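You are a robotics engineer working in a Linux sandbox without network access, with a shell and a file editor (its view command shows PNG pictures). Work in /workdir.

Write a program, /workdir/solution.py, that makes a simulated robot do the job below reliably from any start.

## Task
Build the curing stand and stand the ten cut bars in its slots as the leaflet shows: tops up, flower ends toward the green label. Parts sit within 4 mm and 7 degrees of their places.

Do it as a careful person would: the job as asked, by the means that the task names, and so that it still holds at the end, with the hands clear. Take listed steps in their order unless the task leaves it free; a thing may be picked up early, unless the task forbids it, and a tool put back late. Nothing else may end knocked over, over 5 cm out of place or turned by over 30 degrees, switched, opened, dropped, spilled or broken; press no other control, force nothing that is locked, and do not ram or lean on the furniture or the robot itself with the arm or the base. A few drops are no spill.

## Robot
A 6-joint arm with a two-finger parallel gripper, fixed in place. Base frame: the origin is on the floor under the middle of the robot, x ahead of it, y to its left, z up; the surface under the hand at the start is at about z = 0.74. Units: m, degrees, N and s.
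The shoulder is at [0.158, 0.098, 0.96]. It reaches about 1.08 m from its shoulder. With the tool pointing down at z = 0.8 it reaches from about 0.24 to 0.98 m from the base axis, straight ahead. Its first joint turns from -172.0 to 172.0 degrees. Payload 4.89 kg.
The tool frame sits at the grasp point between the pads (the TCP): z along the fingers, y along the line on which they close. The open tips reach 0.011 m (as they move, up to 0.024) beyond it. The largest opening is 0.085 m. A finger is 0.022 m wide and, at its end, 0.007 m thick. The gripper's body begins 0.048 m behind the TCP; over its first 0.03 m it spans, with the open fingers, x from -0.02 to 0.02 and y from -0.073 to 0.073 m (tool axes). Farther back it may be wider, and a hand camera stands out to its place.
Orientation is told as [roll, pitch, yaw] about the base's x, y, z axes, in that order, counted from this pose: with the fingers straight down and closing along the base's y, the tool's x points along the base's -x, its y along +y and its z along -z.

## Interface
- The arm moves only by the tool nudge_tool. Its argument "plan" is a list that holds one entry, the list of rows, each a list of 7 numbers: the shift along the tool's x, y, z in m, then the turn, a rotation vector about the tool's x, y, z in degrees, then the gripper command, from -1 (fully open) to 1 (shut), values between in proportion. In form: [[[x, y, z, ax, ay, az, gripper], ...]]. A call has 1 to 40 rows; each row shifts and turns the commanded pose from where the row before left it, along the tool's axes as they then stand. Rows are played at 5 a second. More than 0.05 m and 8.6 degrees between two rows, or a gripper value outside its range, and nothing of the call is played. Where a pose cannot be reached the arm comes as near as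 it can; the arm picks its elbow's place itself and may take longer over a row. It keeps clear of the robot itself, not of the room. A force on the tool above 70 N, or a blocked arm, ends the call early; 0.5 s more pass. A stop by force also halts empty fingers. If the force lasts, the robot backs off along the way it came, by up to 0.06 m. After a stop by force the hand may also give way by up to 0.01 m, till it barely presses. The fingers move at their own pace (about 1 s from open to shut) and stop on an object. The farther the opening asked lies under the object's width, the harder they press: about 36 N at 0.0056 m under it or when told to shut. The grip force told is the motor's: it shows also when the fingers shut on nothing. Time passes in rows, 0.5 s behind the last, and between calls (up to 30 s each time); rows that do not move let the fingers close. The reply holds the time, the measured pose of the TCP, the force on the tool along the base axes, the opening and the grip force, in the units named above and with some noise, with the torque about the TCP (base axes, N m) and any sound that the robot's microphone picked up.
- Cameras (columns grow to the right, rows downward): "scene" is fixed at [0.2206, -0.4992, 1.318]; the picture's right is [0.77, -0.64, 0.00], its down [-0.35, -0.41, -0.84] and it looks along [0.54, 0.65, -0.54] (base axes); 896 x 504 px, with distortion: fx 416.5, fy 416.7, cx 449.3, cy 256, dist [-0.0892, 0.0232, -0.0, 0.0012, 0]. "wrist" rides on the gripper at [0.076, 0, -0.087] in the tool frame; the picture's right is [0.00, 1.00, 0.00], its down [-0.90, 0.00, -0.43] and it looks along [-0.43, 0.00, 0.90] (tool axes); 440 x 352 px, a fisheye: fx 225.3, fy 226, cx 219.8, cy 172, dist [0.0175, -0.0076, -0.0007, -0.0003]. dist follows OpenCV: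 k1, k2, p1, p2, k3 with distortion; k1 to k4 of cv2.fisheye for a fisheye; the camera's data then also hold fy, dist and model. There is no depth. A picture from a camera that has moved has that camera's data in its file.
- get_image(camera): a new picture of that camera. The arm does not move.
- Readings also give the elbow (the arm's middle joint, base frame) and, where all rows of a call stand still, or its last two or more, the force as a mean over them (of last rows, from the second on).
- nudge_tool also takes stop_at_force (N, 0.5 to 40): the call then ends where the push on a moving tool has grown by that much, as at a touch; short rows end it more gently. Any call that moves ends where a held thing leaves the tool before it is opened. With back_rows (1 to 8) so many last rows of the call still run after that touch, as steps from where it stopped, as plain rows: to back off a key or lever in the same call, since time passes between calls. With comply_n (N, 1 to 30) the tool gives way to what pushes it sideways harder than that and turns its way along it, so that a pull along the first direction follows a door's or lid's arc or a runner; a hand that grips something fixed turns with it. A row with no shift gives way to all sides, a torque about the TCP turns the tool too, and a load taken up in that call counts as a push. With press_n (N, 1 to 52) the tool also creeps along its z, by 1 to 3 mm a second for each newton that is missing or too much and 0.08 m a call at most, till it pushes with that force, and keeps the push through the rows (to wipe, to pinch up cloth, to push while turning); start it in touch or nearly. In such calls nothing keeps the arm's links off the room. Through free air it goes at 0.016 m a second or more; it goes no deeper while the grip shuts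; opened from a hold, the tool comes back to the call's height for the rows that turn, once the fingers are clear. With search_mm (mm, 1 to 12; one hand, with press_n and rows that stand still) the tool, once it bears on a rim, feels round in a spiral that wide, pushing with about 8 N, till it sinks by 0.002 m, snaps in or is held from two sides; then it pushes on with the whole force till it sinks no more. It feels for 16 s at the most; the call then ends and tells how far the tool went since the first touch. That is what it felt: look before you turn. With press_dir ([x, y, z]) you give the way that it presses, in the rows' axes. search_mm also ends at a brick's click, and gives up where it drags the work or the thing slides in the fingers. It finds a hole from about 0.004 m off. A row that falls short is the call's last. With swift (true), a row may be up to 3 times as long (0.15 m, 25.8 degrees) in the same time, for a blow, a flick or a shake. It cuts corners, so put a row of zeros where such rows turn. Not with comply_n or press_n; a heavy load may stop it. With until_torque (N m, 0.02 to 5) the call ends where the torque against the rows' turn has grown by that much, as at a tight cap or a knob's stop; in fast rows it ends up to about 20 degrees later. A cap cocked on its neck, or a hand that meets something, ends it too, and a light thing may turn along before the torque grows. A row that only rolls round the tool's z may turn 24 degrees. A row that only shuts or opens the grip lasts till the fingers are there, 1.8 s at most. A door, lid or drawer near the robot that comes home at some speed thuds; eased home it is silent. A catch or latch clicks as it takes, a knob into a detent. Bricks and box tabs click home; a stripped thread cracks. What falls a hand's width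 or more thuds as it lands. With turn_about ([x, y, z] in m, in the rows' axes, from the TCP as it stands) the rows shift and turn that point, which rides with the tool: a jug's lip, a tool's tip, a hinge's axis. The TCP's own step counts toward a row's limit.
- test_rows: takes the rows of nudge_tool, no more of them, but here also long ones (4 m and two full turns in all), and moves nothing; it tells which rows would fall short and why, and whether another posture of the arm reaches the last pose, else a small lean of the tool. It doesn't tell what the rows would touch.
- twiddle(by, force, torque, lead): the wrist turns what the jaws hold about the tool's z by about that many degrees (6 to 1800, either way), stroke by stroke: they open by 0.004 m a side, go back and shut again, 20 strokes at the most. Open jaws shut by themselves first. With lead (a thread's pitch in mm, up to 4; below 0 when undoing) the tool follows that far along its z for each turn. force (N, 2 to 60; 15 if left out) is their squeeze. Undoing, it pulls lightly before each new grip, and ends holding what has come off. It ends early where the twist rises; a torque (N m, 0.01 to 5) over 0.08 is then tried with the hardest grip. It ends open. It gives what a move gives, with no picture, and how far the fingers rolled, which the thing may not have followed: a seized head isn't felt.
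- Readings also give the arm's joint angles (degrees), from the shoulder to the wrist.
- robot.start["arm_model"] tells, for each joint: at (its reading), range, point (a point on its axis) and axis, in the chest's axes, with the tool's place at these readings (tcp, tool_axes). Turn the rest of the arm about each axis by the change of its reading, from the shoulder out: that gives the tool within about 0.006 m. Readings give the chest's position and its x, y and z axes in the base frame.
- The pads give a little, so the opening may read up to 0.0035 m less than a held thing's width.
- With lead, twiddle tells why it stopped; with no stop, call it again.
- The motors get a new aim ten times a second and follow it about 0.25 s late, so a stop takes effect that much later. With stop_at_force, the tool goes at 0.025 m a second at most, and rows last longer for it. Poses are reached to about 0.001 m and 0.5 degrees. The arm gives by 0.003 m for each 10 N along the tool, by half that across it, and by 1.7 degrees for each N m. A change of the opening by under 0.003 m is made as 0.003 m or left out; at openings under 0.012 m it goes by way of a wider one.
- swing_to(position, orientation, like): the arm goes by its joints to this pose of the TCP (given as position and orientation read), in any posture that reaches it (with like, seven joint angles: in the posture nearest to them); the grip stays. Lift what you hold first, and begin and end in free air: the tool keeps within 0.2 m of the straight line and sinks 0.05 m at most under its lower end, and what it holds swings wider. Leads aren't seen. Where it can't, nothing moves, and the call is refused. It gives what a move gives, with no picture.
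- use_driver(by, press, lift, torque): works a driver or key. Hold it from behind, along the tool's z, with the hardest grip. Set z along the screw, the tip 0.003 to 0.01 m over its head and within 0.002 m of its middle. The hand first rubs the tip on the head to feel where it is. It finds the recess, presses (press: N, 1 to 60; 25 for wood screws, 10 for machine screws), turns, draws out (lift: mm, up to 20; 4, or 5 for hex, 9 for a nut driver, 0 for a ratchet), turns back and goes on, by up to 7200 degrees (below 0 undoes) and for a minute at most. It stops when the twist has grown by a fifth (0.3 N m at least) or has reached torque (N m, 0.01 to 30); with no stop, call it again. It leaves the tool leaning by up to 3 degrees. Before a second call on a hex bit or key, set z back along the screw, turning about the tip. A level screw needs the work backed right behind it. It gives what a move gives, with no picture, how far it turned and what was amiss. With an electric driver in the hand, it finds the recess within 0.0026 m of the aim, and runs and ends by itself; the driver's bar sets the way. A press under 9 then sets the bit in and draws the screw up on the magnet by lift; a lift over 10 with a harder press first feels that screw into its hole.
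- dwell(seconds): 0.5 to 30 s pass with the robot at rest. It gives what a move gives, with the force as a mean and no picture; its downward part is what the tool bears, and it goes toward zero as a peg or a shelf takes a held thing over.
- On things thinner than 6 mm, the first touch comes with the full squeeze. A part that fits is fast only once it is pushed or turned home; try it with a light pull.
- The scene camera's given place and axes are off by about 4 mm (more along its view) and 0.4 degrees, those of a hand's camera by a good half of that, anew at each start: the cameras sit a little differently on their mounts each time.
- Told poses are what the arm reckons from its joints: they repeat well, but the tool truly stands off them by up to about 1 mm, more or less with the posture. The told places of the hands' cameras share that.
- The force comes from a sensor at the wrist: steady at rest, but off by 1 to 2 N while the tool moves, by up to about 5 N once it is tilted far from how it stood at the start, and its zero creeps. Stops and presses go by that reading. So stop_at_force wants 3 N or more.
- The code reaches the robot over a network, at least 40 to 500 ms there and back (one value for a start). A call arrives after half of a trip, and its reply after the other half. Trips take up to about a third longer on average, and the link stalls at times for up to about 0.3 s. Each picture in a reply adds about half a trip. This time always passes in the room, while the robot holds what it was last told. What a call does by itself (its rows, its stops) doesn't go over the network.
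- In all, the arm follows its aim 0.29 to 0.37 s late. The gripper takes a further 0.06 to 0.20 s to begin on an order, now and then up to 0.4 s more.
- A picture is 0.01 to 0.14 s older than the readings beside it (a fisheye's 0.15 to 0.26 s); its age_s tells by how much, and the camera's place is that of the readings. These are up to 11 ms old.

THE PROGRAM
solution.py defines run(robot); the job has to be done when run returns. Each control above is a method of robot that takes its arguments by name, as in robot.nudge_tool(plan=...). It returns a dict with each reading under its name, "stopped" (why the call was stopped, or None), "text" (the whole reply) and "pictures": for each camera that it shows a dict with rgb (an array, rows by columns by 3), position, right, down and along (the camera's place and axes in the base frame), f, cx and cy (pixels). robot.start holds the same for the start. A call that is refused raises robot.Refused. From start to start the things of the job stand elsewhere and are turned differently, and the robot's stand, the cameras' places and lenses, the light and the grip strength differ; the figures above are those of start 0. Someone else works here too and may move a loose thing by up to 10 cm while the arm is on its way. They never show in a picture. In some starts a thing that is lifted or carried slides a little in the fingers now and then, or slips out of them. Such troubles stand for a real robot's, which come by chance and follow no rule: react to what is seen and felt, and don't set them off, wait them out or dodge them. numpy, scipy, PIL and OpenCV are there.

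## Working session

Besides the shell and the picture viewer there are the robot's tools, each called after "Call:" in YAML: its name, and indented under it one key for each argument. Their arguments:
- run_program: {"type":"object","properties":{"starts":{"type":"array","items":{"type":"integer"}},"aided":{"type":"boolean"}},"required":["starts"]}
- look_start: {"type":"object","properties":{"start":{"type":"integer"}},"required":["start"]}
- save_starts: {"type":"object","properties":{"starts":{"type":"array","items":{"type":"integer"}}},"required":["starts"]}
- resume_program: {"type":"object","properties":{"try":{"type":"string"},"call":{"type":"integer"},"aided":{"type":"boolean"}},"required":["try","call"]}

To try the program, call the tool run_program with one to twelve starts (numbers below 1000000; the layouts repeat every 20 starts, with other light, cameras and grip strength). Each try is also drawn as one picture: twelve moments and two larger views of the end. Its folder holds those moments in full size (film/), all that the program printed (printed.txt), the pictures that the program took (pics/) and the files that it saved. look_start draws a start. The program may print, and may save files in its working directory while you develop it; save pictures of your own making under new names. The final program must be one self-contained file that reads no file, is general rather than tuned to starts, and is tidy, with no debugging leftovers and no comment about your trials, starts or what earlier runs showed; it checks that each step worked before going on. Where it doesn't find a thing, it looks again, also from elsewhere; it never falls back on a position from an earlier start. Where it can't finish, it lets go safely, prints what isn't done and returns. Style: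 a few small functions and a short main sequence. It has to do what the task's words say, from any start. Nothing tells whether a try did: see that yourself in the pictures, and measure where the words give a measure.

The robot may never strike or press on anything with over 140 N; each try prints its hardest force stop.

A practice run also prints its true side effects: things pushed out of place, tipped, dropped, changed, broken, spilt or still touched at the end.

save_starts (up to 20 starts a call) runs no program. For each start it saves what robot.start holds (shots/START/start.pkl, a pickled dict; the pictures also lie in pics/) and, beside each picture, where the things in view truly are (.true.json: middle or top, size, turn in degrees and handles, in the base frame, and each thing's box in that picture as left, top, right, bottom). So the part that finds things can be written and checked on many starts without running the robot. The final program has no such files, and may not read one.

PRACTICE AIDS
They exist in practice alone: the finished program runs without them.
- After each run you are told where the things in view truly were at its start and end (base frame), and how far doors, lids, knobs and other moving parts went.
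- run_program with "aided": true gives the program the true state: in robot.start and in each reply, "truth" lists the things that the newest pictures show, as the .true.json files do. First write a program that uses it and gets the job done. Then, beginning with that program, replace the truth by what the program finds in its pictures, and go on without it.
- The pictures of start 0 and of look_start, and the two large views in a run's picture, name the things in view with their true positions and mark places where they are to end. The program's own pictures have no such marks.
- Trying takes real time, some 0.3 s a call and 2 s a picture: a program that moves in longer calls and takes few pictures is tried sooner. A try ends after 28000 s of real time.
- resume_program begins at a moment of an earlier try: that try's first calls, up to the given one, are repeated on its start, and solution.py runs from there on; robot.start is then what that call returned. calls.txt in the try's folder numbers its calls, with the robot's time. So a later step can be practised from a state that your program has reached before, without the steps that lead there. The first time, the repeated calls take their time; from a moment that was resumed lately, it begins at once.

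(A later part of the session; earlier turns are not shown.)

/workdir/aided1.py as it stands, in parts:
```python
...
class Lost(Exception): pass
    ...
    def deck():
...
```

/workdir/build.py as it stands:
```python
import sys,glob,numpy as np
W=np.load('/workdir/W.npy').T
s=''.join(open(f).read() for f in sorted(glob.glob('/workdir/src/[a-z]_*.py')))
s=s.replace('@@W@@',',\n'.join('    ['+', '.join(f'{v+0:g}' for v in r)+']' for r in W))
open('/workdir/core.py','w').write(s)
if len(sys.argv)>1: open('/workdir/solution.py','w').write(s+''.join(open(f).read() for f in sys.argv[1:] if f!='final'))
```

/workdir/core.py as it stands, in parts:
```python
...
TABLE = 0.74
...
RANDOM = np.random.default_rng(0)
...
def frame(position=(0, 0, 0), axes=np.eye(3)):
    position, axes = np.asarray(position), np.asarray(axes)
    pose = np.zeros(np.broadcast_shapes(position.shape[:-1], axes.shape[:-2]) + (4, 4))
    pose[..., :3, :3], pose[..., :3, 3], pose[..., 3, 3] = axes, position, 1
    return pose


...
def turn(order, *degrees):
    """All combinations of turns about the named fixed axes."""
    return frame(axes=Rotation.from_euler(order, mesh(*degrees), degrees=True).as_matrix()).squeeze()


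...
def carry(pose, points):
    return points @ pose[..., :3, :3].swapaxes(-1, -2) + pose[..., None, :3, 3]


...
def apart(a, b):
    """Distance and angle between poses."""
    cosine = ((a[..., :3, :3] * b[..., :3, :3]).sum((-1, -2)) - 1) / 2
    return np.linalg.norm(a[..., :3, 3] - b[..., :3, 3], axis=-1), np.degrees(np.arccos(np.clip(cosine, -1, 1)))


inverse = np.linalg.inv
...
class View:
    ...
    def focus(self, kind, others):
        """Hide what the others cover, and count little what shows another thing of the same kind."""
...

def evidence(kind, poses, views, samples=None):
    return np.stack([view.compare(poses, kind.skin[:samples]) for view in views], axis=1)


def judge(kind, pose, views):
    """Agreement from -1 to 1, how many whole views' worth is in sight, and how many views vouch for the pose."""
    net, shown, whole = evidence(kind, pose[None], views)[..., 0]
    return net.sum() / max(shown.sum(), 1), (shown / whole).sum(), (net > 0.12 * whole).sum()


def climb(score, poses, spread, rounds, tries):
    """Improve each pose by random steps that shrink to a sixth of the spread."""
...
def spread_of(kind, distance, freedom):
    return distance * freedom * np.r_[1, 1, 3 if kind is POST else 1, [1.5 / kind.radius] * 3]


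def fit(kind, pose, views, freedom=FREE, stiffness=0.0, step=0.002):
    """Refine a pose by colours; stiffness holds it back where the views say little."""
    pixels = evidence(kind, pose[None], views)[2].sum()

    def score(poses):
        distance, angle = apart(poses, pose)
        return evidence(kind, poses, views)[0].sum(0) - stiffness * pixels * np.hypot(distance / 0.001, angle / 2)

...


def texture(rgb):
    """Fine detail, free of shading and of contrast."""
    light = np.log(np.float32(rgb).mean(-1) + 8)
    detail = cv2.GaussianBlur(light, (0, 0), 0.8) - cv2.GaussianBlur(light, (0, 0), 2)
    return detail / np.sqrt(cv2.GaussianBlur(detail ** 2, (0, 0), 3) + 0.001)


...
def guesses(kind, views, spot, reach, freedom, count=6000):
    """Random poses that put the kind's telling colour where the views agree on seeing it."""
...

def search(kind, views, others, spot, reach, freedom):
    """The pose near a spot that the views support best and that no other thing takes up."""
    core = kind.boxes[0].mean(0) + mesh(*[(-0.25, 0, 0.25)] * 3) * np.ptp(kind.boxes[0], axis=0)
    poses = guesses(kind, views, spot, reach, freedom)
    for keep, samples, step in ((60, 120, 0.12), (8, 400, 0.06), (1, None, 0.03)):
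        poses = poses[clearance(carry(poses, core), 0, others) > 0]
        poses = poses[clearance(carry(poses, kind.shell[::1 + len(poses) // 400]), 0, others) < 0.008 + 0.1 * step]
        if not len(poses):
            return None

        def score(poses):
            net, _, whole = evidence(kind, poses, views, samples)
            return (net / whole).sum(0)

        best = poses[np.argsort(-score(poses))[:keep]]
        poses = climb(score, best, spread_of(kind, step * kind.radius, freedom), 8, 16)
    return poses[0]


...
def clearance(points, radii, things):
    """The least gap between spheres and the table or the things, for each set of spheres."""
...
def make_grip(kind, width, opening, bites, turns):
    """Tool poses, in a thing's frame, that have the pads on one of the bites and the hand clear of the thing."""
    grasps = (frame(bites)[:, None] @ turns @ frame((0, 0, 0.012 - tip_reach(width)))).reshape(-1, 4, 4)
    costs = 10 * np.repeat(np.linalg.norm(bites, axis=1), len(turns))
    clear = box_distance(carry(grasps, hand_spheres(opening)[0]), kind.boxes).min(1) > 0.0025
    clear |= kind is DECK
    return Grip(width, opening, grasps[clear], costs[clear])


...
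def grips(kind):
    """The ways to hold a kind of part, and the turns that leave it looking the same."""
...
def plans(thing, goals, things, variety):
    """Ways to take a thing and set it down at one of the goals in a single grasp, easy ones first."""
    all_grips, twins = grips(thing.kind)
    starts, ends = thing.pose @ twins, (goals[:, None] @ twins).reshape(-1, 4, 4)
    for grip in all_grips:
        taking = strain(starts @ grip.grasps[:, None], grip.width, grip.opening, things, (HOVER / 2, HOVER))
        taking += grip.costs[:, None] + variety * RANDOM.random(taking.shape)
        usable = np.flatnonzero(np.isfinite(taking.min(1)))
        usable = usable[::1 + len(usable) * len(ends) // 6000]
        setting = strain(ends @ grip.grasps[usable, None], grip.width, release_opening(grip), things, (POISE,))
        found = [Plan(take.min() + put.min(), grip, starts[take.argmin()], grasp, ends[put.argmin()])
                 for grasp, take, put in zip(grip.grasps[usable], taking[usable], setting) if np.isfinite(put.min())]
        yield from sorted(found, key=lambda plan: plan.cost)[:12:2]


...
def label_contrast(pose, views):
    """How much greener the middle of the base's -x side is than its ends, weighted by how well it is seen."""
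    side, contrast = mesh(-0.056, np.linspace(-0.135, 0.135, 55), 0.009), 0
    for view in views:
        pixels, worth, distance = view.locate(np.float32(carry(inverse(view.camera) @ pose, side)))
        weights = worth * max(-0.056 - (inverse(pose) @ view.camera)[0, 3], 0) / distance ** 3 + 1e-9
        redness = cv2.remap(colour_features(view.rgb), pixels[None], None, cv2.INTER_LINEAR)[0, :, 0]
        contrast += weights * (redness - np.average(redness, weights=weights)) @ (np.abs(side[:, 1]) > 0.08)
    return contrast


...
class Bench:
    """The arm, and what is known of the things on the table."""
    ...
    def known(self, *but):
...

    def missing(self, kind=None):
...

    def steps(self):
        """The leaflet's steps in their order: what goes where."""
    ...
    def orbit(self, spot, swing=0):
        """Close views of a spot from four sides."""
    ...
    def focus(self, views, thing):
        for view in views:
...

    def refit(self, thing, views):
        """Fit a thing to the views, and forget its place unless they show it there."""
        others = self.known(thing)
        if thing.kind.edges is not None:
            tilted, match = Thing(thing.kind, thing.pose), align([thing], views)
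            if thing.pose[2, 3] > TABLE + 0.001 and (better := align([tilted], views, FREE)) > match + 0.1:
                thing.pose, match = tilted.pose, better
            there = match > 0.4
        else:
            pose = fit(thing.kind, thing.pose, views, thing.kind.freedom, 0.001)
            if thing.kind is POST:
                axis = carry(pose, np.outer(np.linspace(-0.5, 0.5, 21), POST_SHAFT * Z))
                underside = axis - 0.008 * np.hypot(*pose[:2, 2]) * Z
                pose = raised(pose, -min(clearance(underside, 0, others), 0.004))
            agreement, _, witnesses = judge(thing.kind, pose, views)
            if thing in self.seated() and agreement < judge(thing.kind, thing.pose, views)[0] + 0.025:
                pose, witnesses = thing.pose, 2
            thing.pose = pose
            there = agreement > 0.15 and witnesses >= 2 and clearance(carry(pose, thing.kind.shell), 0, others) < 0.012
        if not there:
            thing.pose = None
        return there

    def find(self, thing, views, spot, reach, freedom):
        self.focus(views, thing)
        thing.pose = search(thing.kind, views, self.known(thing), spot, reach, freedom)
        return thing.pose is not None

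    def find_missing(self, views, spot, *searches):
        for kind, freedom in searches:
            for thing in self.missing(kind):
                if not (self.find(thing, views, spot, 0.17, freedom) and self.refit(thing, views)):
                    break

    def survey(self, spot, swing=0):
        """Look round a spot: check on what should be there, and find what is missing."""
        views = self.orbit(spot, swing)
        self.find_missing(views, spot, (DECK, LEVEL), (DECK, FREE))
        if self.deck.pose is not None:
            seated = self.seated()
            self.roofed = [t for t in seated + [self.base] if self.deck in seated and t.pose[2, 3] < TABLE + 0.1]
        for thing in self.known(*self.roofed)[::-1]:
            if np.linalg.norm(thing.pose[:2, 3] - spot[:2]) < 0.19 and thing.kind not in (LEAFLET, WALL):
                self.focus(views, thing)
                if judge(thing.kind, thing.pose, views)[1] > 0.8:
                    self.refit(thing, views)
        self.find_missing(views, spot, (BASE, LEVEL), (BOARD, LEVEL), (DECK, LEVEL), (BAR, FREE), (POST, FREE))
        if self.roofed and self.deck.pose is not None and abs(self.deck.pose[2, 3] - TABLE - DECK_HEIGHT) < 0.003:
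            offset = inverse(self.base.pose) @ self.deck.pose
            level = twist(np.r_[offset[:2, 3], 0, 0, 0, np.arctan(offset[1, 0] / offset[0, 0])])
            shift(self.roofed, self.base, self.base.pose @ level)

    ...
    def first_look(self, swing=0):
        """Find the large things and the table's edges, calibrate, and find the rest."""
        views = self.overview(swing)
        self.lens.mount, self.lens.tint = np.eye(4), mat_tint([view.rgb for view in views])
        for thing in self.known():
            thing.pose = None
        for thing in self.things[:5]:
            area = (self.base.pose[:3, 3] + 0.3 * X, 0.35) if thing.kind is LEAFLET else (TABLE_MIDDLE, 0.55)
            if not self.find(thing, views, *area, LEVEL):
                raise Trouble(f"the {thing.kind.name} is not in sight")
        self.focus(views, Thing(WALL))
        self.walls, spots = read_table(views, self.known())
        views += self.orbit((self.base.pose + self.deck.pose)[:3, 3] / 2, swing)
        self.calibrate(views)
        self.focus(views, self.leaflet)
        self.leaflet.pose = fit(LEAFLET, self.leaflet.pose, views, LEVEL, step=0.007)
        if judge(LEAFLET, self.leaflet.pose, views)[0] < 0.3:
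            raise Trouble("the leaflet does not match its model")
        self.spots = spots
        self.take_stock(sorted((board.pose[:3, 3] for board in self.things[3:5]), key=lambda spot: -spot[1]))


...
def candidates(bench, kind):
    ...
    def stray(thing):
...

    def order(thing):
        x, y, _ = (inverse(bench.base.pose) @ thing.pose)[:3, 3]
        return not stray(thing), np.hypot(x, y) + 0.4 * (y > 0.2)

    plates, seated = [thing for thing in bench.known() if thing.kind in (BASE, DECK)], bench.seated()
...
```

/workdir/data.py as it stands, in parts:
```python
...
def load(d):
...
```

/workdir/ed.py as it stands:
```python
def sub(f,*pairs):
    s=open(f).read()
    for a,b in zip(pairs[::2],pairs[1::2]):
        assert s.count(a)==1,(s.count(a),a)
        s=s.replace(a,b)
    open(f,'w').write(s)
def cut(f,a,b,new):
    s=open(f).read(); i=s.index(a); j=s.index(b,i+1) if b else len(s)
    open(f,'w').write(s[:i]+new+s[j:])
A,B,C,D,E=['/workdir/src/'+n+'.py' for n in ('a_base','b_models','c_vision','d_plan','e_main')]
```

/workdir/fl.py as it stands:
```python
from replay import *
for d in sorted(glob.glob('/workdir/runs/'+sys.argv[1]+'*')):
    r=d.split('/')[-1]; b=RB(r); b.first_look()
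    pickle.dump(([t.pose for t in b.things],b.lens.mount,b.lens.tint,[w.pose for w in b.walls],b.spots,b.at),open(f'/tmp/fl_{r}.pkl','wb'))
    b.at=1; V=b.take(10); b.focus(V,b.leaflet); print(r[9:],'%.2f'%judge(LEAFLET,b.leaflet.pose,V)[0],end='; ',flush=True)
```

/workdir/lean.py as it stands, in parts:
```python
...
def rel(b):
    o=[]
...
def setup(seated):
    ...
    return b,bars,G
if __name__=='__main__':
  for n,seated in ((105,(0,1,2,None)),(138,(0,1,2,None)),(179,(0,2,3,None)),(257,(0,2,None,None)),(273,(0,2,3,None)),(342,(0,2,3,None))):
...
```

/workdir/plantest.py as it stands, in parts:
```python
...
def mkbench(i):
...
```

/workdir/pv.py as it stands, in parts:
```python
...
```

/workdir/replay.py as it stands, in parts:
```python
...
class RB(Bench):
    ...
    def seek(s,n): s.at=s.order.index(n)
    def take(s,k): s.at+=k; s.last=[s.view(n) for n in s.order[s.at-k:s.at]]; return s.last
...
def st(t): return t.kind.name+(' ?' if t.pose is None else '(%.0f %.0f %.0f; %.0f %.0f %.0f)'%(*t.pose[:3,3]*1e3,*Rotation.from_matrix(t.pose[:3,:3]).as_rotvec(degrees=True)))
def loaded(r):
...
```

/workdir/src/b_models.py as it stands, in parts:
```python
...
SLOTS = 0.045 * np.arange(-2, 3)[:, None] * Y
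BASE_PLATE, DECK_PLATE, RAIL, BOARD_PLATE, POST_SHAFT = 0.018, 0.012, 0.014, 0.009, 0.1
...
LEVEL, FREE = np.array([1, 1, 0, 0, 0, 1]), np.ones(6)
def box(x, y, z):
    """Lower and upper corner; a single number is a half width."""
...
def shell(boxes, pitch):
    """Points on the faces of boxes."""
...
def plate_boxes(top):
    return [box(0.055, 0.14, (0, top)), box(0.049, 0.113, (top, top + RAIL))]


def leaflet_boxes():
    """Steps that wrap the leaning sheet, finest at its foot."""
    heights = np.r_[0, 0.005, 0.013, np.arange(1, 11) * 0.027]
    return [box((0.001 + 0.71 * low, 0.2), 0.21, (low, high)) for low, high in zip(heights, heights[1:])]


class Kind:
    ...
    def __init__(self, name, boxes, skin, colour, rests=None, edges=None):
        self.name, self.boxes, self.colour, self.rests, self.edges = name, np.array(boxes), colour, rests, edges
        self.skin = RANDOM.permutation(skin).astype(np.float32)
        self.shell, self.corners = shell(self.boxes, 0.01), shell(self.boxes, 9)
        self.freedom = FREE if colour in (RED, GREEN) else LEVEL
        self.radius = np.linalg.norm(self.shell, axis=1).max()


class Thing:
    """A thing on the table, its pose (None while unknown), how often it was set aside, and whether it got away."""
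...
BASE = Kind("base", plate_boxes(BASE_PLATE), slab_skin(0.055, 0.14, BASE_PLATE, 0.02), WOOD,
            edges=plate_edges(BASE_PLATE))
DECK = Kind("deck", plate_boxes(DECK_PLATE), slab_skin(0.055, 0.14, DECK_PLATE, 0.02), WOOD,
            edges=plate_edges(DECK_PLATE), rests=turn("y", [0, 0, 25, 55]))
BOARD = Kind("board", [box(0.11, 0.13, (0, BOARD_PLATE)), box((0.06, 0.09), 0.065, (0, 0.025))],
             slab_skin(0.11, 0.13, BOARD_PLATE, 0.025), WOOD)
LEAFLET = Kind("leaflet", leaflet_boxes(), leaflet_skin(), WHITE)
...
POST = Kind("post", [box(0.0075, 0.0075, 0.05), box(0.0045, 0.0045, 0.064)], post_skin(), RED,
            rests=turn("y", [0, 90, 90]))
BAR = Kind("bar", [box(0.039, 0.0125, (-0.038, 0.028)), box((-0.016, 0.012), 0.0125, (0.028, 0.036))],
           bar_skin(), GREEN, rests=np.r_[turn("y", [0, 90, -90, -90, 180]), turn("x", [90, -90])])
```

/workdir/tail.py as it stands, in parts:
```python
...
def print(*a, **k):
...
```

View /workdir/v/rv.png

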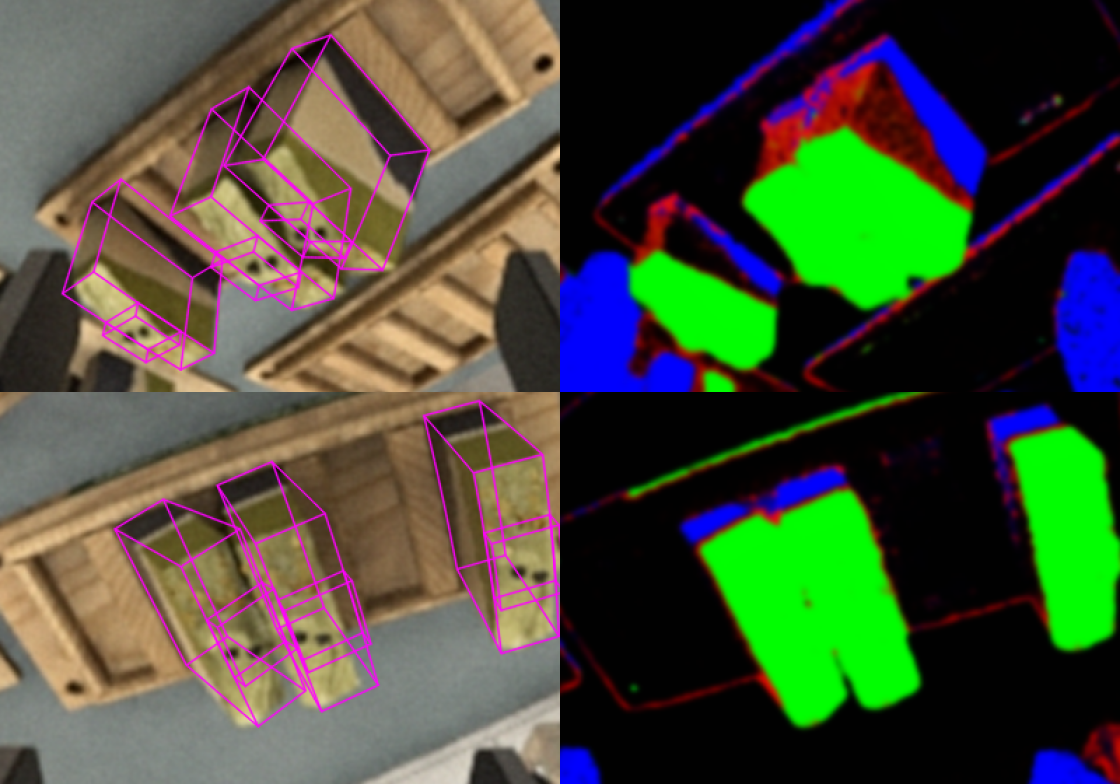

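```bash
cd /workdir && cat > t1.py <<'EOF'
from ed import *
sub(B,'''    return [box(0.055, 0.14, (0, top)), box(0.049, 0.113, (top, top + RAIL))]
''','''    """The slab, the two long rails and the dividers between the slots."""
    height = (top, top + RAIL)
    return ([box(0.055, 0.14, (0, top))] + [box(x, 0.113, height) for x in ((-0.049, -0.042), (0.042, 0.049))]
            + [box(0.042, np.clip((y - 0.0075, y + 0.0075), -0.113, 0.113), height) for y in 0.045 * np.arange(-2.5, 3)])
''')
cut(C,'def fit(','def texture','''def fit(kind, pose, views, freedom=FREE, stiffness=0.0, step=0.002, others=()):
    """Refine a pose by colours, keeping it out of the others; stiffness holds it back where the views say little."""
    pixels = evidence(kind, pose[None], views)[2].sum()

    def score(poses):
        distance, angle = apart(poses, pose)
        doubt = stiffness * np.hypot(distance / 0.001, angle / 2)
        for solids, weight in ([t for t in others if t.kind is not kind], PEN[0]), ([t for t in others if t.kind is kind], PEN[1]):
            if solids:
                doubt -= weight * np.minimum(clearance(carry(poses, kind.shell), -0.001, solids), 0)
        return evidence(kind, poses, views)[0].sum(0) - pixels * doubt

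    return climb(score, pose[None], spread_of(kind, step, freedom), 16, 30)[0]


PEN = [30, 10, 2]
''')
sub(E,'thing.kind.freedom, 0.001)','thing.kind.freedom, 0.001, others=others * (thing.kind is not BOARD))',
'''        for thing in self.known(*self.roofed)[::-1]:
            if np.linalg.norm(thing.pose[:2, 3] - spot[:2]) < 0.19 and thing.kind not in (LEAFLET, WALL):
                self.focus(views, thing)
                if judge(thing.kind, thing.pose, views)[1] > 0.8:
                    self.refit(thing, views)
        self.find_missing(views, spot, (BASE, LEVEL), (BOARD, LEVEL), (DECK, LEVEL), (BAR, FREE), (POST, FREE))
''','''        for _ in range(PEN[2]):
          for thing in self.known(*self.roofed)[::-1]:
            if np.linalg.norm(thing.pose[:2, 3] - spot[:2]) < 0.19 and thing.kind not in (LEAFLET, WALL):
                self.focus(views, thing)
                if judge(thing.kind, thing.pose, views)[1] > 0.8:
                    self.refit(thing, views)
          self.find_missing(views, spot, (BASE, LEVEL), (BOARD, LEVEL), (DECK, LEVEL), (BAR, FREE), (POST, FREE))
''')
EOF
python3 t1.py; python3 build.py; python3 - <<'EOF'
from ed import *
cut('/workdir/lean.py',"if __name__",None,'''def lean(G,a):
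    s,r=np.sign(a),np.radians(abs(a)); y=-min(15,12.5+abs(a)/13)+12.5*np.cos(r)+38*np.sin(r); z=38*np.cos(r)+12.5*np.sin(r)-38
    return G@frame((0,s*y/1e3,z/1e3))@turn('x',-a)
CASES=[(n,{0:0,1:0,2:17,3:35}) for n in (105,138,154)]+[(n,{0:0,2:17,3:35,4:40}) for n in (179,192,207)]+[(n,{0:0,2:17,3:35}) for n in (257,273,289,310,326,342)]
def test(verbose=False):
    out=[]; t0=time.process_time()
    for n,cfg in CASES:
        b,bars,G=setup(list(cfg)[:-1]+[None])
        if n>250: bars[3].pose=frame((.666,-.205,.787))@turn('z',60)
        b.seek(n); b.survey(b.base.pose[:3,3]-.05*Y); e=[]
        for k,a in list(cfg.items())[1:]:
            d=min(apart(t.pose,lean(G[k],a)) for t in b.known() if t.kind is BAR); e.append((d[0]*1e3,d[1]))
        out.append('%.0f/%.0f'%tuple(np.max(e,0)))
        if verbose: print(n,rel(b))
    return ' '.join(out)+' %.1fs'%((time.process_time()-t0)/len(CASES))
if __name__=='__main__': print(test(len(sys.argv)>1))
''')
EOF
cat > /tmp/b.py <<'EOF'
from lean import *
for p in ((0,0,3),(30,0,3),(30,10,1),(30,10,2),(30,10,3),(100,30,3)):
    core.PEN[:]=p; print(p,test(),flush=True)
EOF
./py /tmp/b.py
```

```text
(0, 0, 3) 18/176 23/178 16/48 18/44 19/54 17/177 6/10 6/10 5/11 6/10 2/7 2/2 5.4s
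(30, 0, 3) 2/3 24/40 2/3 24/52 19/52 24/40 6/10 6/10 5/10 6/10 2/3 2/2 5.6s
(30, 10, 1) 9/17 24/40 9/17 23/48 22/48 24/40 9/17 9/17 9/17 9/17 9/17 9/17 2.4s
(30, 10, 2) 4/7 25/40 4/6 20/51 19/49 24/40 6/10 6/10 5/11 6/11 2/5 3/3 3.9s
(30, 10, 3) 3/4 24/40 2/3 24/53 24/49 18/50 6/10 6/10 5/11 6/10 2/3 2/2 5.3s
(100, 30, 3) 3/6 5/9 2/6 22/43 22/47 9/26 6/11 6/10 5/10 6/10 1/4 2/2 5.6s
```

```bash
cd /workdir && cat > /tmp/b.py <<'EOF'
from lean import *
import lean as Ln
core.PEN[:]=60,30,3; Ln.CASES[:]=[CASES[i] for i in (1,3,4,5)]
f=Bench.refit
def g(s,t,V):
    p=t.pose; r=f(s,t,V)
    if t.kind is BAR and (not r or apart(p,t.pose)[0]>.002):
        o=lambda p:st(Thing(BAR,inverse(s.base.pose)@p))[3:]
        print('   ',o(p),np.round(judge(BAR,p,V),2)[::2],'>',r and (o(t.pose),*np.round(judge(BAR,t.pose,V),2)[::2].tolist()))
    return r
Bench.refit=g
print(test(1))
EOF
./py /tmp/b.py
```

```text
    (0 45 56; 0 0 -0) [0.59 4.  ] > ('(-1 43 56; 5 0 1)', 0.65, 4.0)
    (0 -0 56; 0 0 -0) [0.5 4. ] > ('(-0 -4 56; 6 0 0)', 0.52, 4.0)
    (-12 -27 54; 17 -42 -173) [0.01 0.  ] > False
138 (0 90 56; 0 0 -0) (-1 43 56; 5 0 1) (-0 -4 56; 6 0 0) ?
    (0 -45 56; 0 0 -0) [0.23 2.  ] > ('(-2 -50 56; 6 -0 -2)', 0.28, 4.0)
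    (-5 26 75; 37 74 -150) [-0.29  1.  ] > False
    (-0 32 74; 56 -8 82) [-0.49  0.  ] > False
    (-4 23 73; 34 64 -157) [-0.24  1.  ] > False
179 (-0 90 56; 0 0 -0) (-0 -0 56; 0 0 -0) (-1 -52 57; 11 -0 -3) ?
    (0 -45 56; 0 0 -0) [0.18 2.  ] > ('(-1 -51 56; 8 0 -2)', 0.26, 4.0)
    (-5 -28 60; -5 53 -6) [0.11 0.  ] > False
    (-19 36 83; 47 83 -90) [-0.44  0.  ] > False
    (-3 -24 69; -10 -32 -9) [0.45 1.  ] > False
192 (0 90 57; 4 0 -0) (-0 -0 56; 0 0 -0) (-0 -51 56; 7 -0 -1) ?
    (0 -45 56; 0 0 -0) [0.29 2.  ] > ('(-0 -47 55; 0 0 -0)', 0.32, 4.0)
    (-6 23 74; 33 71 -80) [-0.45  0.  ] > False
    (3 -24 64; -30 -14 -162) [0.5 0. ] > False
    (-6 28 82; 14 2 73) [-0.34  0.  ] > False
207 (0 90 56; 0 0 -0) (-0 -0 56; 0 0 -0) (-0 -47 55; 0 0 -0) ?
24/41 23/51 23/47 24/40 6.4s
```

```bash
cd /workdir && cat > t1.py <<'EOF'
from ed import *
sub(B,'''def leaflet_boxes():''','''def slot_leans():
    """A bar's poses, from its seat, when it leans over sideways in its slot."""
    angles = np.arange(-40, 41, 5)
    sine, cosine = np.sin(np.radians(angles)), np.cos(np.radians(angles))
    aside = 0.034 * sine + 0.0125 * (cosine - 1) * np.sign(angles)
    return frame(np.c_[0 * sine, -aside, 0.038 * (cosine - 1) + 0.0125 * np.abs(sine)]) @ turn("x", angles)


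def leaflet_boxes():''')
sub(C,'def search(kind, views, others, spot, reach, freedom):','def search(kind, views, others, poses, freedom):',
'''"""The pose near a spot that the views support best and that no other thing takes up."""''','''"""The pose near one of the guesses that the views support best and that no other thing takes up."""''',
'''    poses = guesses(kind, views, spot, reach, freedom)
''','')
cut(E,'    def find(self','    def find_missing','''    def find(self, thing, views, spot, reach, freedom):
        self.focus(views, thing)
        poses = guesses(thing.kind, views, spot, reach, freedom)
        if thing.kind is BAR:
            seats = [plate.pose @ frame(SLOTS + (plate.kind.boxes[0, 1, 2] + 0.038) * Z) for plate in self.known() if plate.kind in (BASE, DECK)]
            poses = np.r_[poses, (np.reshape(seats, (-1, 1, 4, 4)) @ slot_leans()).reshape(-1, 4, 4)]
        thing.pose = search(thing.kind, views, self.known(thing), poses, freedom)
        return thing.pose is not None

''')
sub(E,'''        for _ in range(PEN[2]):
''','''        for _ in range(PEN[2]):
          if _ == PEN[3]:
            for t in self.known():
                if t.kind is BAR and np.linalg.norm(t.pose[:2, 3] - spot[:2]) < 0.15: t.pose = None
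''')
EOF
python3 t1.py; python3 build.py; cat > /tmp/c.py <<'EOF'
from lean import *
for p in ((60,30,3,9),(60,30,1,0),(60,30,2,0),(60,30,3,0)):
    core.PEN[:]=p; print(p,test(),flush=True)
EOF
./py /tmp/c.py
```

```text
(60, 30, 3, 9) 3/5 24/40 2/4 23/51 24/49 24/41 6/11 6/10 5/10 6/11 2/3 2/2 5.8s
(60, 30, 1, 0) 32/44 6/16 32/67 81/31 14/32 5/8 24/157 6/8 10/10 9/9 5/8 4/9 3.7s
(60, 30, 2, 0) 13/162 5/16 8/13 3/7 20/18 6/8 20/39 6/10 8/10 9/10 2/2 4/9 5.3s
(60, 30, 3, 0) 2/5 3/10 25/46 3/7 8/28 6/8 6/10 6/10 11/11 9/9 2/3 4/9 7.1s
```

```bash
cd /workdir && cat > /tmp/d.py <<'EOF'
from lean import *
LE=slot_leans(); AN=-np.arange(-40,41,5)
def row(b,V,G,mode,kind,pen):
    fixed=[t for t in b.known()]; T=[Thing(BAR) for g in G]; idx=[None]*5
    def ev(k):
        O=[t for j,t in enumerate(T) if j!=k and t.pose is not None]
        for v in V: v.focus(kind,fixed+O)
        e=evidence(BAR,G[k]@LE,V).sum(1); s=e[0]/e[2].mean()+pen*np.minimum(clearance(carry(G[k]@LE,BAR.shell),-.002,O),0)
        return s.max(),s.argmax()
    def put(k):
        s,i=ev(k); idx[k]=i if s>.05 else None; T[k].pose=None if idx[k] is None else G[k]@LE[i]
    if mode=='best':
        for _ in range(5): put(max([k for k in range(5) if idx[k] is None],key=ev))
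    if mode=='par':
        for k,(s,i) in enumerate([ev(k) for k in range(5)]): T[k].pose=G[k]@LE[i] if s>.05 else None
    for _ in range(4):
        for k in (range(5) if mode!='rev' else range(4,-1,-1)): put(k)
    return ','.join('_' if i is None else str(AN[i]) for i in idx)
for n,cfg in CASES:
    b,bars,G=setup((None,)*4); b.seek(n); V=b.take(4)
    print(n,*[row(b,V,G,m,k,p).ljust(15) for m,k,p in (('fwd',BAR,30),('rev',BAR,30),('best',BAR,30),('par',BAR,30),('par',BAR,0),('fwd',BAR,0),('rev',BAR,0),('fwd',None,0))],flush=True)
EOF
./py /tmp/d.py
```

```text
105 0,-5,-10,_,_    0,0,15,35,_     0,0,15,35,_     0,0,15,35,_     0,0,15,35,_     0,0,15,35,_     0,0,15,35,_     0,0,15,35,_    
138 0,-5,-10,_,_    0,0,15,35,_     0,0,15,35,_     0,0,15,35,_     0,-5,10,35,_    0,-5,10,35,_    0,0,15,35,_     0,-5,5,35,_    
154 0,-5,-10,_,_    0,0,15,35,_     0,0,15,35,_     0,0,15,35,_     0,0,15,35,_     0,0,15,35,_     0,0,15,35,_     0,0,15,35,_    
179 0,_,5,-15,_     0,_,15,30,40    0,_,15,30,40    0,_,15,30,40    0,_,15,30,40    0,_,15,30,40    0,_,15,30,40    0,-35,-20,-15,40
192 0,_,0,-10,_     0,_,15,30,40    0,_,15,30,40    0,_,15,30,40    0,_,15,30,40    0,_,15,30,40    0,_,15,30,40    0,_,15,35,40   
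207 0,_,10,0,_      0,_,15,30,40    0,_,15,30,40    0,_,15,30,40    0,_,15,30,40    0,_,15,30,40    0,_,15,30,40    0,_,10,30,40   
257 0,_,5,25,_      0,_,5,25,_      0,_,5,25,_      0,_,5,25,_      0,_,5,25,_      0,_,5,25,_      0,_,5,25,_      0,_,5,25,_     
273 0,_,5,25,_      0,_,5,25,_      0,_,5,25,_      0,_,5,25,_      0,_,5,25,_      0,_,5,25,_      0,_,5,25,_      0,_,5,25,_     
289 0,_,10,25,_     0,_,10,25,_     0,_,10,25,_     0,_,10,25,_     0,_,10,25,_     0,_,10,25,_     0,_,10,25,_     0,_,5,25,_     
310 0,_,5,25,_      0,_,5,25,_      0,_,5,25,_      0,_,5,25,_      0,_,5,25,_      0,_,5,25,_      0,_,5,25,_      0,_,5,25,_     
326 0,_,15,35,_     0,_,15,35,_     0,_,15,35,_     0,_,15,35,_     0,_,15,35,_     0,_,15,35,_     0,_,15,35,_     0,_,15,35,_    
342 0,_,15,35,_     0,_,15,35,_     0,_,15,35,_     0,_,15,35,_     0,_,15,35,_     0,_,15,35,_     0,_,15,35,_     0,_,15,35,_    
```

```bash
cd /workdir && cat > t1.py <<'EOF'
from ed import *
sub(C,'def search(kind, views, others, poses, freedom):','def search(kind, views, others, spot, reach, freedom):',
'''"""The pose near one of the guesses that the views support best and that no other thing takes up."""''','''"""The pose near a spot that the views support best and that no other thing takes up."""''',
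'''    for keep, samples, step in''','''    poses = guesses(kind, views, spot, reach, freedom)
    for keep, samples, step in''')
cut(C,'def fit(','def texture','''def overlap(kind, poses, others):
    """A penalty for each pose at which a thing would sink into the table or the others."""
    return -50 * np.minimum(clearance(carry(poses, kind.shell), -0.001, others), 0) if others else 0


def fit(kind, pose, views, freedom=FREE, stiffness=0.0, step=0.002, others=()):
    """Refine a pose by colours, keeping it out of the others; stiffness holds it back where the views say little."""
    pixels = evidence(kind, pose[None], views)[2].sum()

    def score(poses):
        distance, angle = apart(poses, pose)
        doubt = stiffness * np.hypot(distance / 0.001, angle / 2) + overlap(kind, poses, others)
        return evidence(kind, poses, views)[0].sum(0) - pixels * doubt

    return climb(score, pose[None], spread_of(kind, step, freedom), 16, 30)[0]


def fit_row(seats, views, others):
    """The bars seen in a row of slots. They are fitted together, as they may lean on each other."""
    def best(seat, neighbours):
        poses = seat @ slot_leans()
        focus(views, BAR, others + neighbours)
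        net, _, whole = evidence(BAR, poses, views).sum(1)
        scores = net / whole.mean() - overlap(BAR, poses, neighbours) / 2
        return Thing(BAR, poses[scores.argmax()]) if scores.max() > 0.05 else None

    row = [best(seat, []) for seat in seats]
    for slot in [*range(len(row))] * 4:
        row[slot] = best(seats[slot], [bar for bar in row if bar not in (None, row[slot])])
    return [bar for bar in row if bar]


def support(things, views, others):
    """How many more pixels speak for these things than against them."""
    total = 0
    for thing in things:
        focus(views, None, [other for other in others + things if other is not thing])
        total += evidence(thing.kind, thing.pose[None], views)[0].sum()
    return total


''')
sub(C,'''def evidence(''','''def focus(views, kind, others):
    for view in views:
        view.focus(kind, others)


def evidence(''')
cut(E,'    def find(self','    def find_missing','''    def find(self, thing, views, spot, reach, freedom):
        self.focus(views, thing)
        thing.pose = search(thing.kind, views, self.known(thing), spot, reach, freedom)
        return thing.pose is not None

''')
cut(E,'    def survey(','        if self.roofed and','''    def check(self, views, spot):
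        """Check on what should be near a spot, and find what is missing."""
        for thing in self.known(*self.roofed)[::-1]:
            if np.linalg.norm(thing.pose[:2, 3] - spot[:2]) < 0.19 and thing.kind not in (LEAFLET, WALL):
                self.focus(views, thing)
                if judge(thing.kind, thing.pose, views)[1] > 0.8:
                    self.refit(thing, views)
        self.find_missing(views, spot, (BASE, LEVEL), (BOARD, LEVEL), (DECK, LEVEL), (BAR, FREE), (POST, FREE))

    def check_row(self, views, seats):
        """Read a row of slots anew if it is in disorder, and keep the reading that the views support better."""
        bars = [t for t in self.known() if t.kind is BAR and apart(t.pose, seats)[0].min() < 0.04]
        if self.missing(BAR) or set(bars) - set(self.seated()):
            others, free = self.known(*bars), bars + self.missing(BAR)
            row = fit_row(seats, views, others)
            if len(bars) <= len(row) <= len(free) and support(row, views, others) > support(bars, views, others):
                for bar, seen in zip(free, row):
                    bar.pose = seen.pose

    def survey(self, spot, swing=0):
        """Look round a spot and bring what is known of it up to date."""
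        views = self.orbit(spot, swing)
        self.find_missing(views, spot, (DECK, LEVEL), (DECK, FREE))
        if self.deck.pose is not None:
            seated = self.seated()
            self.roofed = [t for t in seated + [self.base] if self.deck in seated and t.pose[2, 3] < TABLE + 0.1]
        self.check(views, spot)
        if self.base.pose is not None and np.linalg.norm(self.base.pose[:2, 3] - spot[:2]) < 0.19:
            self.check_row(views, self.steps()[-1 if self.roofed else 0][2])
        self.check(views, spot)
''')
sub(E,'''        for view in views:
            view.focus(thing.kind, self.known(thing))
''','''        focus(views, thing.kind, self.known(thing))
''','''            for view in views:
                view.focus(BASE, [])
''','''            focus(views, BASE, [])
''','self.focus(views, Thing(WALL))','focus(views, None, self.known())',
'''            pose = fit(thing.kind, thing.pose, views, thing.kind.freedom, 0.001, others=others * (thing.kind is not BOARD))
''','''            solids = [] if thing.kind is BOARD else others
            pose = fit(thing.kind, thing.pose, views, thing.kind.freedom, 0.001, others=solids)
''')
EOF
python3 t1.py; python3 build.py; ./py lean.py 1; grep -n "WHITE)\|^BOARD\|^POST" -A1 src/b_models.py | head -20
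```

```text
105 (0 90 56; 0 0 -0) (-1 43 57; -2 -1 -0) (-2 8 59; -14 1 -1) (-1 -28 58; -31 -1 0)
138 (0 90 56; 0 0 -0) (-1 44 58; 4 1 1) (-1 8 59; -11 -0 0) (-1 -28 57; -30 -0 0)
154 (-0 90 56; 0 0 0) (-0 45 56; 0 0 0) (-1 9 59; -17 1 -0) (-0 -28 57; -32 -1 -0)
179 (-0 90 56; 0 0 0) (-1 22 58; 37 2 0) (-1 -30 62; -28 -1 3) (-1 -72 55; -44 1 1)
192 (-0 91 57; 4 0 -0) (-1 7 59; -15 0 0) (-0 -28 58; -31 -1 0) (-1 -72 53; -47 -1 0)
207 (-0 90 56; 0 0 0) (-2 7 59; -11 2 -0) (-1 -28 60; -27 1 1) (-1 -72 54; -47 -1 -0)
257 (0 90 56; 0 0 -0) (0 3 57; -5 0 -0) (-1 -31 59; -25 -0 0)
273 (-0 90 56; 0 0 -0) (-0 3 57; -5 0 -0) (-1 -30 59; -25 -1 0)
289 (0 90 56; 0 0 -0) (-1 5 59; -7 2 -0) (-1 -30 58; -25 -0 0)
310 (-0 90 56; 0 0 0) (0 3 57; -5 -0 0) (-1 -30 59; -24 -0 -0)
326 (1 90 56; 0 0 -0) (-1 9 60; -12 2 1) (-1 -28 58; -31 -0 0)
342 (1 90 56; 0 0 -0) (-1 9 60; -13 1 1) (-1 -27 57; -31 0 1)
2/4 3/6 2/3 13/54 3/7 3/8 7/12 7/12 5/10 7/12 2/5 2/4 4.4s
84:    return np.r_[moved_skin(sheet @ turn("y", [0, 180]), band(0.133, 0.18, 0, 0.03, WHITE)),
85-                 patch((-0.035, -0.25, 0), 0.03 * X, 0.5 * Y, MAT, 0.005),
--
161:BOARD = Kind("board", [box(0.11, 0.13, (0, BOARD_PLATE)), box((0.06, 0.09), 0.065, (0, 0.025))],
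162-             slab_skin(0.11, 0.13, BOARD_PLATE, 0.025), WOOD)
163:LEAFLET = Kind("leaflet", leaflet_boxes(), leaflet_skin(), WHITE)
164:WALL = Kind("wall", [box((0, 1.5), 0.3, (0, 0.9))], np.zeros((0, 7)), WHITE)
165:POST = Kind("post", [box(0.0075, 0.0075, 0.05), box(0.0045, 0.0045, 0.064)], post_skin(), RED,
166-            rests=turn("y", [0, 90, 90]))
```

```bash
cd /workdir && cat > t1.py <<'EOF'
from ed import *
sub(B,'self.shell, self.corners = shell(self.boxes, 0.01), shell(self.boxes, 9)','self.shell, self.trunk, self.corners = shell(self.boxes, 0.01), shell(boxes[:1], 0.01), shell(self.boxes, 9)')
sub(C,'clearance(carry(poses, kind.shell), -0.001, others)','clearance(carry(poses, kind.trunk), -0.001, others)')
EOF
python3 t1.py; python3 build.py; cat > /tmp/b.py <<'EOF'
from lean import *
import lean as Ln
Ln.CASES[:]=[CASES[3]]*5
f=core.support
def g(T,V,O):
    r=f(T,V,O); print('  ',int(r),*['%.0f/%.0f'%(t.pose[1,3]*1e3,np.degrees(np.arcsin(t.pose[1,2]))) for t in T],end=';'); return r
core.support=g
print(test(1))
EOF
./py /tmp/b.py
```

```text
   20795 -72/40 -31/30 25/-40 88/0;   14000 -51/-5 -2/0 88/0;179 (-0 90 56; 0 0 0) (-2 22 62; 34 2 2) (-1 -28 59; -29 -0 1) (-1 -72 53; -47 -1 -0)
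   20788 -72/40 -31/30 25/-40 88/0;   14038 -51/-7 -2/0 88/0;179 (0 90 56; 0 0 -0) (-2 22 62; 33 1 2) (-0 -28 60; -29 0 1) (-1 -72 54; -47 -0 0)
   20795 -72/40 -31/30 25/-40 88/0;   14016 -51/-3 -2/0 88/0;179 (-0 90 56; 0 0 0) (-2 23 62; 34 2 2) (-0 -28 59; -28 -0 1) (-1 -72 53; -47 -1 -0)
   20790 -72/40 -31/30 25/-40 88/0;   14010 -51/-5 -2/0 88/0;179 (0 90 56; 0 0 -0) (-2 23 62; 34 2 2) (-0 -28 59; -29 -0 1) (-1 -72 53; -47 -1 -0)
   20795 -72/40 -31/30 25/-40 88/0;   14071 -50/-3 -2/0 88/0;179 (-0 90 56; 0 0 0) (-1 23 62; 35 3 2) (-0 -29 60; -29 0 2) (-1 -72 53; -47 -1 0)
14/52 14/50 14/51 14/51 14/52 3.9s
```

```bash
cd /workdir && cat > t1.py <<'EOF'
from ed import *
cut(C,'def fit_row(','def support','''def fit_row(seats, views, others):
    """The bars seen in a row of slots. They are fitted together, as they may lean on each other."""
    row = {}
    for slot in [*range(len(seats))] * 4:
        row.pop(slot, None)
        poses, neighbours = seats[slot] @ slot_leans(), list(row.values())
        focus(views, BAR, others + neighbours)
        net, _, whole = evidence(BAR, poses, views).sum(1)
        scores = net / whole.mean() - overlap(BAR, poses, neighbours) / 2
        if scores.max() > 0.05:
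            row[slot] = Thing(BAR, poses[scores.argmax()])
    return list(row.values())


''')
sub(E,'''            row = fit_row(seats, views, others)
            if len(bars) <= len(row) <= len(free) and support(row, views, others) > support(bars, views, others):
                for bar, seen in zip(free, row):
                    bar.pose = seen.pose
''','''            rows = [bars, fit_row(seats, views, others), fit_row(seats[::-1], views, others)]
            rows = [row for row in rows if len(bars) <= len(row) <= len(free)]
            for bar, seen in zip(free, max(rows, key=lambda row: support(row, views, others))):
                bar.pose = seen.pose
''','keep the reading that the views support better','keep the reading that the views support best',
'''        return not stray(thing), np.hypot(x, y) + 0.4 * (y > 0.2)
''','''        return (0, abs(thing.pose[2, 2])) if stray(thing) else (1, np.hypot(x, y) + 0.4 * (y > 0.2))
''')
sub(D,'''    for grip in all_grips:
''','''    for grip in sorted(all_grips, key=lambda _: RANDOM.random()) if variety > 0.5 else all_grips:
''','''at one of the goals in a single grasp, easy ones first."""''','''at one of the goals in a single grasp; easy ones first, or varied."""''')
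EOF
python3 t1.py; python3 build.py; ./py lean.py; ./py lean.py; cat droptest.py
```

```text
2/3 2/4 2/3 2/7 3/7 3/8 7/12 7/12 5/10 5/10 2/3 2/2 4.5s
2/3 2/4 2/3 2/7 3/7 3/8 7/12 7/12 5/10 5/10 2/3 2/2 4.3s
# offline: drop a part at a random stage, see whether the planner gets it to a goal.  usage: droptest.py first last
from plantest import *
from multiprocessing import Pool
import os
def stages(i):
    f=f'/tmp/stages{i}.pkl'
    if not os.path.exists(f):
        b=mkbench(i); out=[]
        while b.open_steps():
            _,kind,goals=b.open_steps()[0]; th,pl,plate=choose(b,kind,goals,0)
            out.append(([t.pose for t in b.things],b.things.index(th),pl.goal)); th.pose=pl.goal; b.arm.aim=raised(pl.goal@pl.grasp,.04)
        pickle.dump(out,open(f,'wb'))
    return pickle.load(open(f,'rb'))
def settle(kind,pose,others):
    while clearance(carry(raised(pose,-.002),kind.shell),0,others)>0: pose=raised(pose,-.002)
    score=lambda P:-P[:,2,3]+4*np.minimum(clearance(carry(P,kind.shell),0,others),0)
    for s in (.004,.003,.001): pose=climb(score,pose[None],s*np.r_[1,1,1,[2/kind.radius]*3],25,40)[0]
    return pose
def case(n):
    R=np.random.default_rng(n); i=n%20; b=mkbench(i); st=stages(i); f=f'/tmp/case{n}.pkl'
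    if n>=1000: st=[s for s in st if 5<=s[1]<9]
    poses,k,goal=st[R.integers(len(st))]
    for t,p in zip(b.things,poses): t.pose=p
    th=b.things[k]
    if not os.path.exists(f):
        u=R.random()*(R.random()<.65); p=th.pose[:3,3]*(1-u)+goal[:3,3]*u+R.normal(size=3)*(.03 if th.kind is not DECK else .01); p[2]=1.05
        rest=turn('x',R.choice([90,-90])) if th.kind is not DECK else np.eye(4)
        q=settle(th.kind,frame(p)@turn('z',R.uniform(-180,180) if th.kind is not DECK else R.normal()*8)@rest,b.known(th))
        if n>=1000:
            d=frame(.001*unit(np.cross(Z,q[:3,2])))
            for _ in range(int(R.exponential(70))):
                if clearance(carry(raised(d@q,.002),POST.shell),0,b.known(th))<0: break
                q=d@q
            q=settle(POST,q,b.known(th))
        pickle.dump(q,open(f,'wb'))
    th.pose=pickle.load(open(f,'rb')); th.fallen=True; b.arm.aim=frame((.6,0,1.1))@DOWN
    se=b.seated(); b.roofed=[t for t in se+[b.base] if b.deck in se and t.pose[2,3]<TABLE+.1]
    return b,th
def one(n):
    b,th=case(n); t0=time.time(); rel=(inverse(b.base.pose)@th.pose)[:3,3]*1e3
    s='%d %s x%.2f %s up%s: '%(n,th.kind.name,b.base.pose[0,3],np.int32(rel),np.round(th.pose[2,:3],1)); ok=False
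    for m in range(9):
        if th in b.seated(): ok=True; break
        _,kind,goals=b.open_steps()[0]
        try: t,pl,plate=choose(b,kind,goals,0)
        except Trouble as e: s+=str(e)+' '; break
        s+=(t.kind.name[0].upper() if t is th else t.kind.name[0])+('%.0f'%(pl.grip.width*1e3) if t is th else '')+('' if plate else '*')+' '
        t.pose=pl.goal; t.waits+=not plate; t.fallen=False; b.arm.aim=raised(pl.goal@pl.grasp,.04); b.arm.opening=release_opening(pl.grip)
    return ok,s+'%.0fs'%(time.time()-t0)
if __name__=='__main__':
    a=list(map(int,sys.argv[1:])); P=Pool(2); P.map(stages,range(20))
    R=P.map(one,range(*a) if len(a)==2 else a,1)
    open('/tmp/drop.txt','w').write('\n'.join(s for _,s in R))
    for ok,s in R:
        if not ok or s.count('*')>3 or len(a)!=2: print('ok  ' if ok else 'FAIL',s)
    print(sum(ok for ok,_ in R),'of',len(R))
```

```bash
cd /workdir && cat > t1.py <<'EOF'
from ed import *
sub(D,'''    clear |= kind is DECK
''','')
EOF
python3 t1.py; python3 build.py; cat > acc.py <<'EOF'
# accuracy of cached first looks against truth (common shift removed)
from plantest import *
import glob
Eb,Ep=[],[]
for f in sorted(glob.glob('/tmp/fl_*.pkl')):
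    P=pickle.load(open(f,'rb'))[0]; T=mkbench(int(f.split('start')[1][:-4])%20).things
    if any(p is None for p in P): print(f,'missing',sum(p is None for p in P)); continue
    for sl,Ee in ((slice(9,19),Eb),(slice(5,9),Ep)):
        for p in P[sl]:
            t=min(T[sl],key=lambda t:apart(t.pose,p)[0]).pose
            Ee.append([*(p-t)[:3,3]*1e3,*(Rotation.from_matrix(p[:3,:3]@t[:3,:3].T).as_rotvec(degrees=True) if Ee is Eb else np.degrees(p[:2,2]))])
for E in (Eb,Ep): print(len(E),'mean',np.round(np.mean(E,0),1),'sd',np.round(np.std(E,0),1),'max',np.round(np.abs(E).max(0),1))
print(len(grips(DECK)[0][0].grasps))
EOF
./py acc.py; (./py fl.py '023_' > /dev/null & ./py fl.py 022_ >/dev/null; ./py fl.py 015_ >/dev/null; wait); ./py acc.py
```

```text
/tmp/fl_015_start64.pkl missing 3
/tmp/fl_023_start1012.pkl missing 6
150 mean [ 0.6  1.3  1.2  1.2  0.4 -0.5] sd [23.2 14.2  4.4  9.   4.8  4.6] max [283.4 173.9  54.6  81.   47.8  51.3]
60 mean [-0.2 -0.1  0.1 -0.3  0. ] sd [0.9 1.  0.  0.2 0.3] max [2.3 2.  0.1 1.  0.6]
2
/tmp/fl_015_start64.pkl missing 4
/tmp/fl_023_start1012.pkl missing 6
150 mean [ 0.5  1.2  1.2  1.2  0.4 -0.4] sd [21.  12.8  4.5  9.2  4.5  4.5] max [256.4 156.5  55.7  80.9  43.3  46.5]
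60 mean [-0.2 -0.1  0.1 -0.3 -0. ] sd [0.9 1.  0.  0.2 0.3] max [2.1 2.2 0.1 0.9 0.5]
2
```

```bash
cd /workdir && for r in 023_start1012 015_start64 015_start2 015_start0; do ./py pv.py $r | cut -c110-420; done
```

```text
6 21 101) 20:(47 11 101) 23:(55 -8 101) 25:(75 -3 101) 28:(80 33 101) 30:(64 21 101) 33:(49 35 101) 35:(63 52 101) 38:(73 -12 101) 40:(51 -13 101) 43:(50 -34 101) 45:(70 -38 101) 49:(45 -13 85) 53:(45 -14 79) 56:(71 15 98) 65:(45 -18 87) 69:(46 -18 80) 71:(72 10 97) 80:(45 -24 87) 83:(45 -24 81) 86:(72 6 97) 9
4 26 101) 20:(55 14 101) 23:(64 -4 101) 25:(84 2 101) 28:(82 41 103) 30:(72 27 101) 33:(57 40 101) 35:(70 59 101) 38:(83 -7 101) 40:(61 -10 101) 43:(62 -31 101) 45:(82 -33 101) 49:(57 -9 84) 53:(57 -9 78) 57:(79 20 97) 66:(57 -14 85) 70:(57 -14 79) 72:(79 16 97) 81:(56 -19 86) 84:(57 -19 80) 87:(79 11 97) 95:(
2 -3 101) 20:(52 -8 101) 23:(44 10 101) 25:(64 21 101) 28:(81 34 101) 30:(64 21 101) 33:(49 35 101) 35:(63 53 101) 38:(73 -13 101) 40:(51 -13 101) 43:(49 -34 101) 45:(69 -38 101) 49:(45 -14 88) 53:(45 -14 81) 56:(69 15 97) 65:(45 -19 89) 69:(45 -19 83) 71:(71 11 97) 80:(45 -24 89) 83:(45 -24 83) 86:(71 6 97) 8
79 11 101) 20:(57 3 101) 23:(63 -16 101) 25:(83 -15 101) 28:(87 22 101) 30:(69 12 101) 33:(56 28 101) 35:(73 43 101) 38:(83 -24 101) 40:(61 -23 101) 43:(58 -43 101) 45:(78 -49 101) 49:(56 17 84) 53:(56 17 78) 56:(79 -11 96) 65:(55 -24 83) 68:(55 -24 77) 72:(81 7 96) 81:(55 -30 84) 84:(55 -30 78) 87:(81 2 97) 9
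```

```bash
cd /workdir && cat > /tmp/b.py <<'EOF'
from replay import *
from plantest import mkbench
for f in sorted(glob.glob('/tmp/fl_*.pkl')):
    r=f[8:-4]; b=loaded(r); T=mkbench(int(r.split('start')[1])%20)
    bad=[st(t) for t in b.things if t.kind is not LEAFLET and (t.pose is None or min(apart(t.pose,u.pose)[0] for u in T.things if u.kind is t.kind)>.006)]
    print(r[9:],b.at,[np.int32((w.pose-b.base.pose)[:2,3]*100).tolist() for w in b.walls],*bad,end='\n' if bad else '; ')
EOF
./py /tmp/b.py
```

```text
0 19 [[-69, 90], [5, -95]]; 11 19 [[-66, 90], [8, -96]]; 2 29 [[-64, 91], [10, -95]] bar(577 -227 789; 24 -27 -88) bar(845 18 844; 43 -103 -91)
64 37 [[-66, 90], [8, -95]] post ? bar(698 -247 795; -3 -92 -6) bar ? bar ? bar ?
1000 19 [[-69, 90], [5, -96]]; 1001 19 [[-66, 92], [8, -94]]; 1002 19 [[-64, 92], [10, -95]]; 1003 19 [[-68, 90], [6, -96]]; 1004 19 [[-67, 91], [7, -95]]; 1005 19 [[-66, 93], [8, -93]]; 1006 19 [[-69, 90], [5, -96]]; 1007 19 [[-65, 92], [9, -93]]; 1008 19 [[-66, 90], [8, -96]]; 1009 19 [[-68, 93], [6, -93]]; 1010 19 [[-66, 91], [8, -96]]; 1011 19 [[-66, 90], [8, -96]]; 1012 37 [[-68, 92], [6, -94]] post ? bar ? bar ? bar ? bar ? bar ?
```

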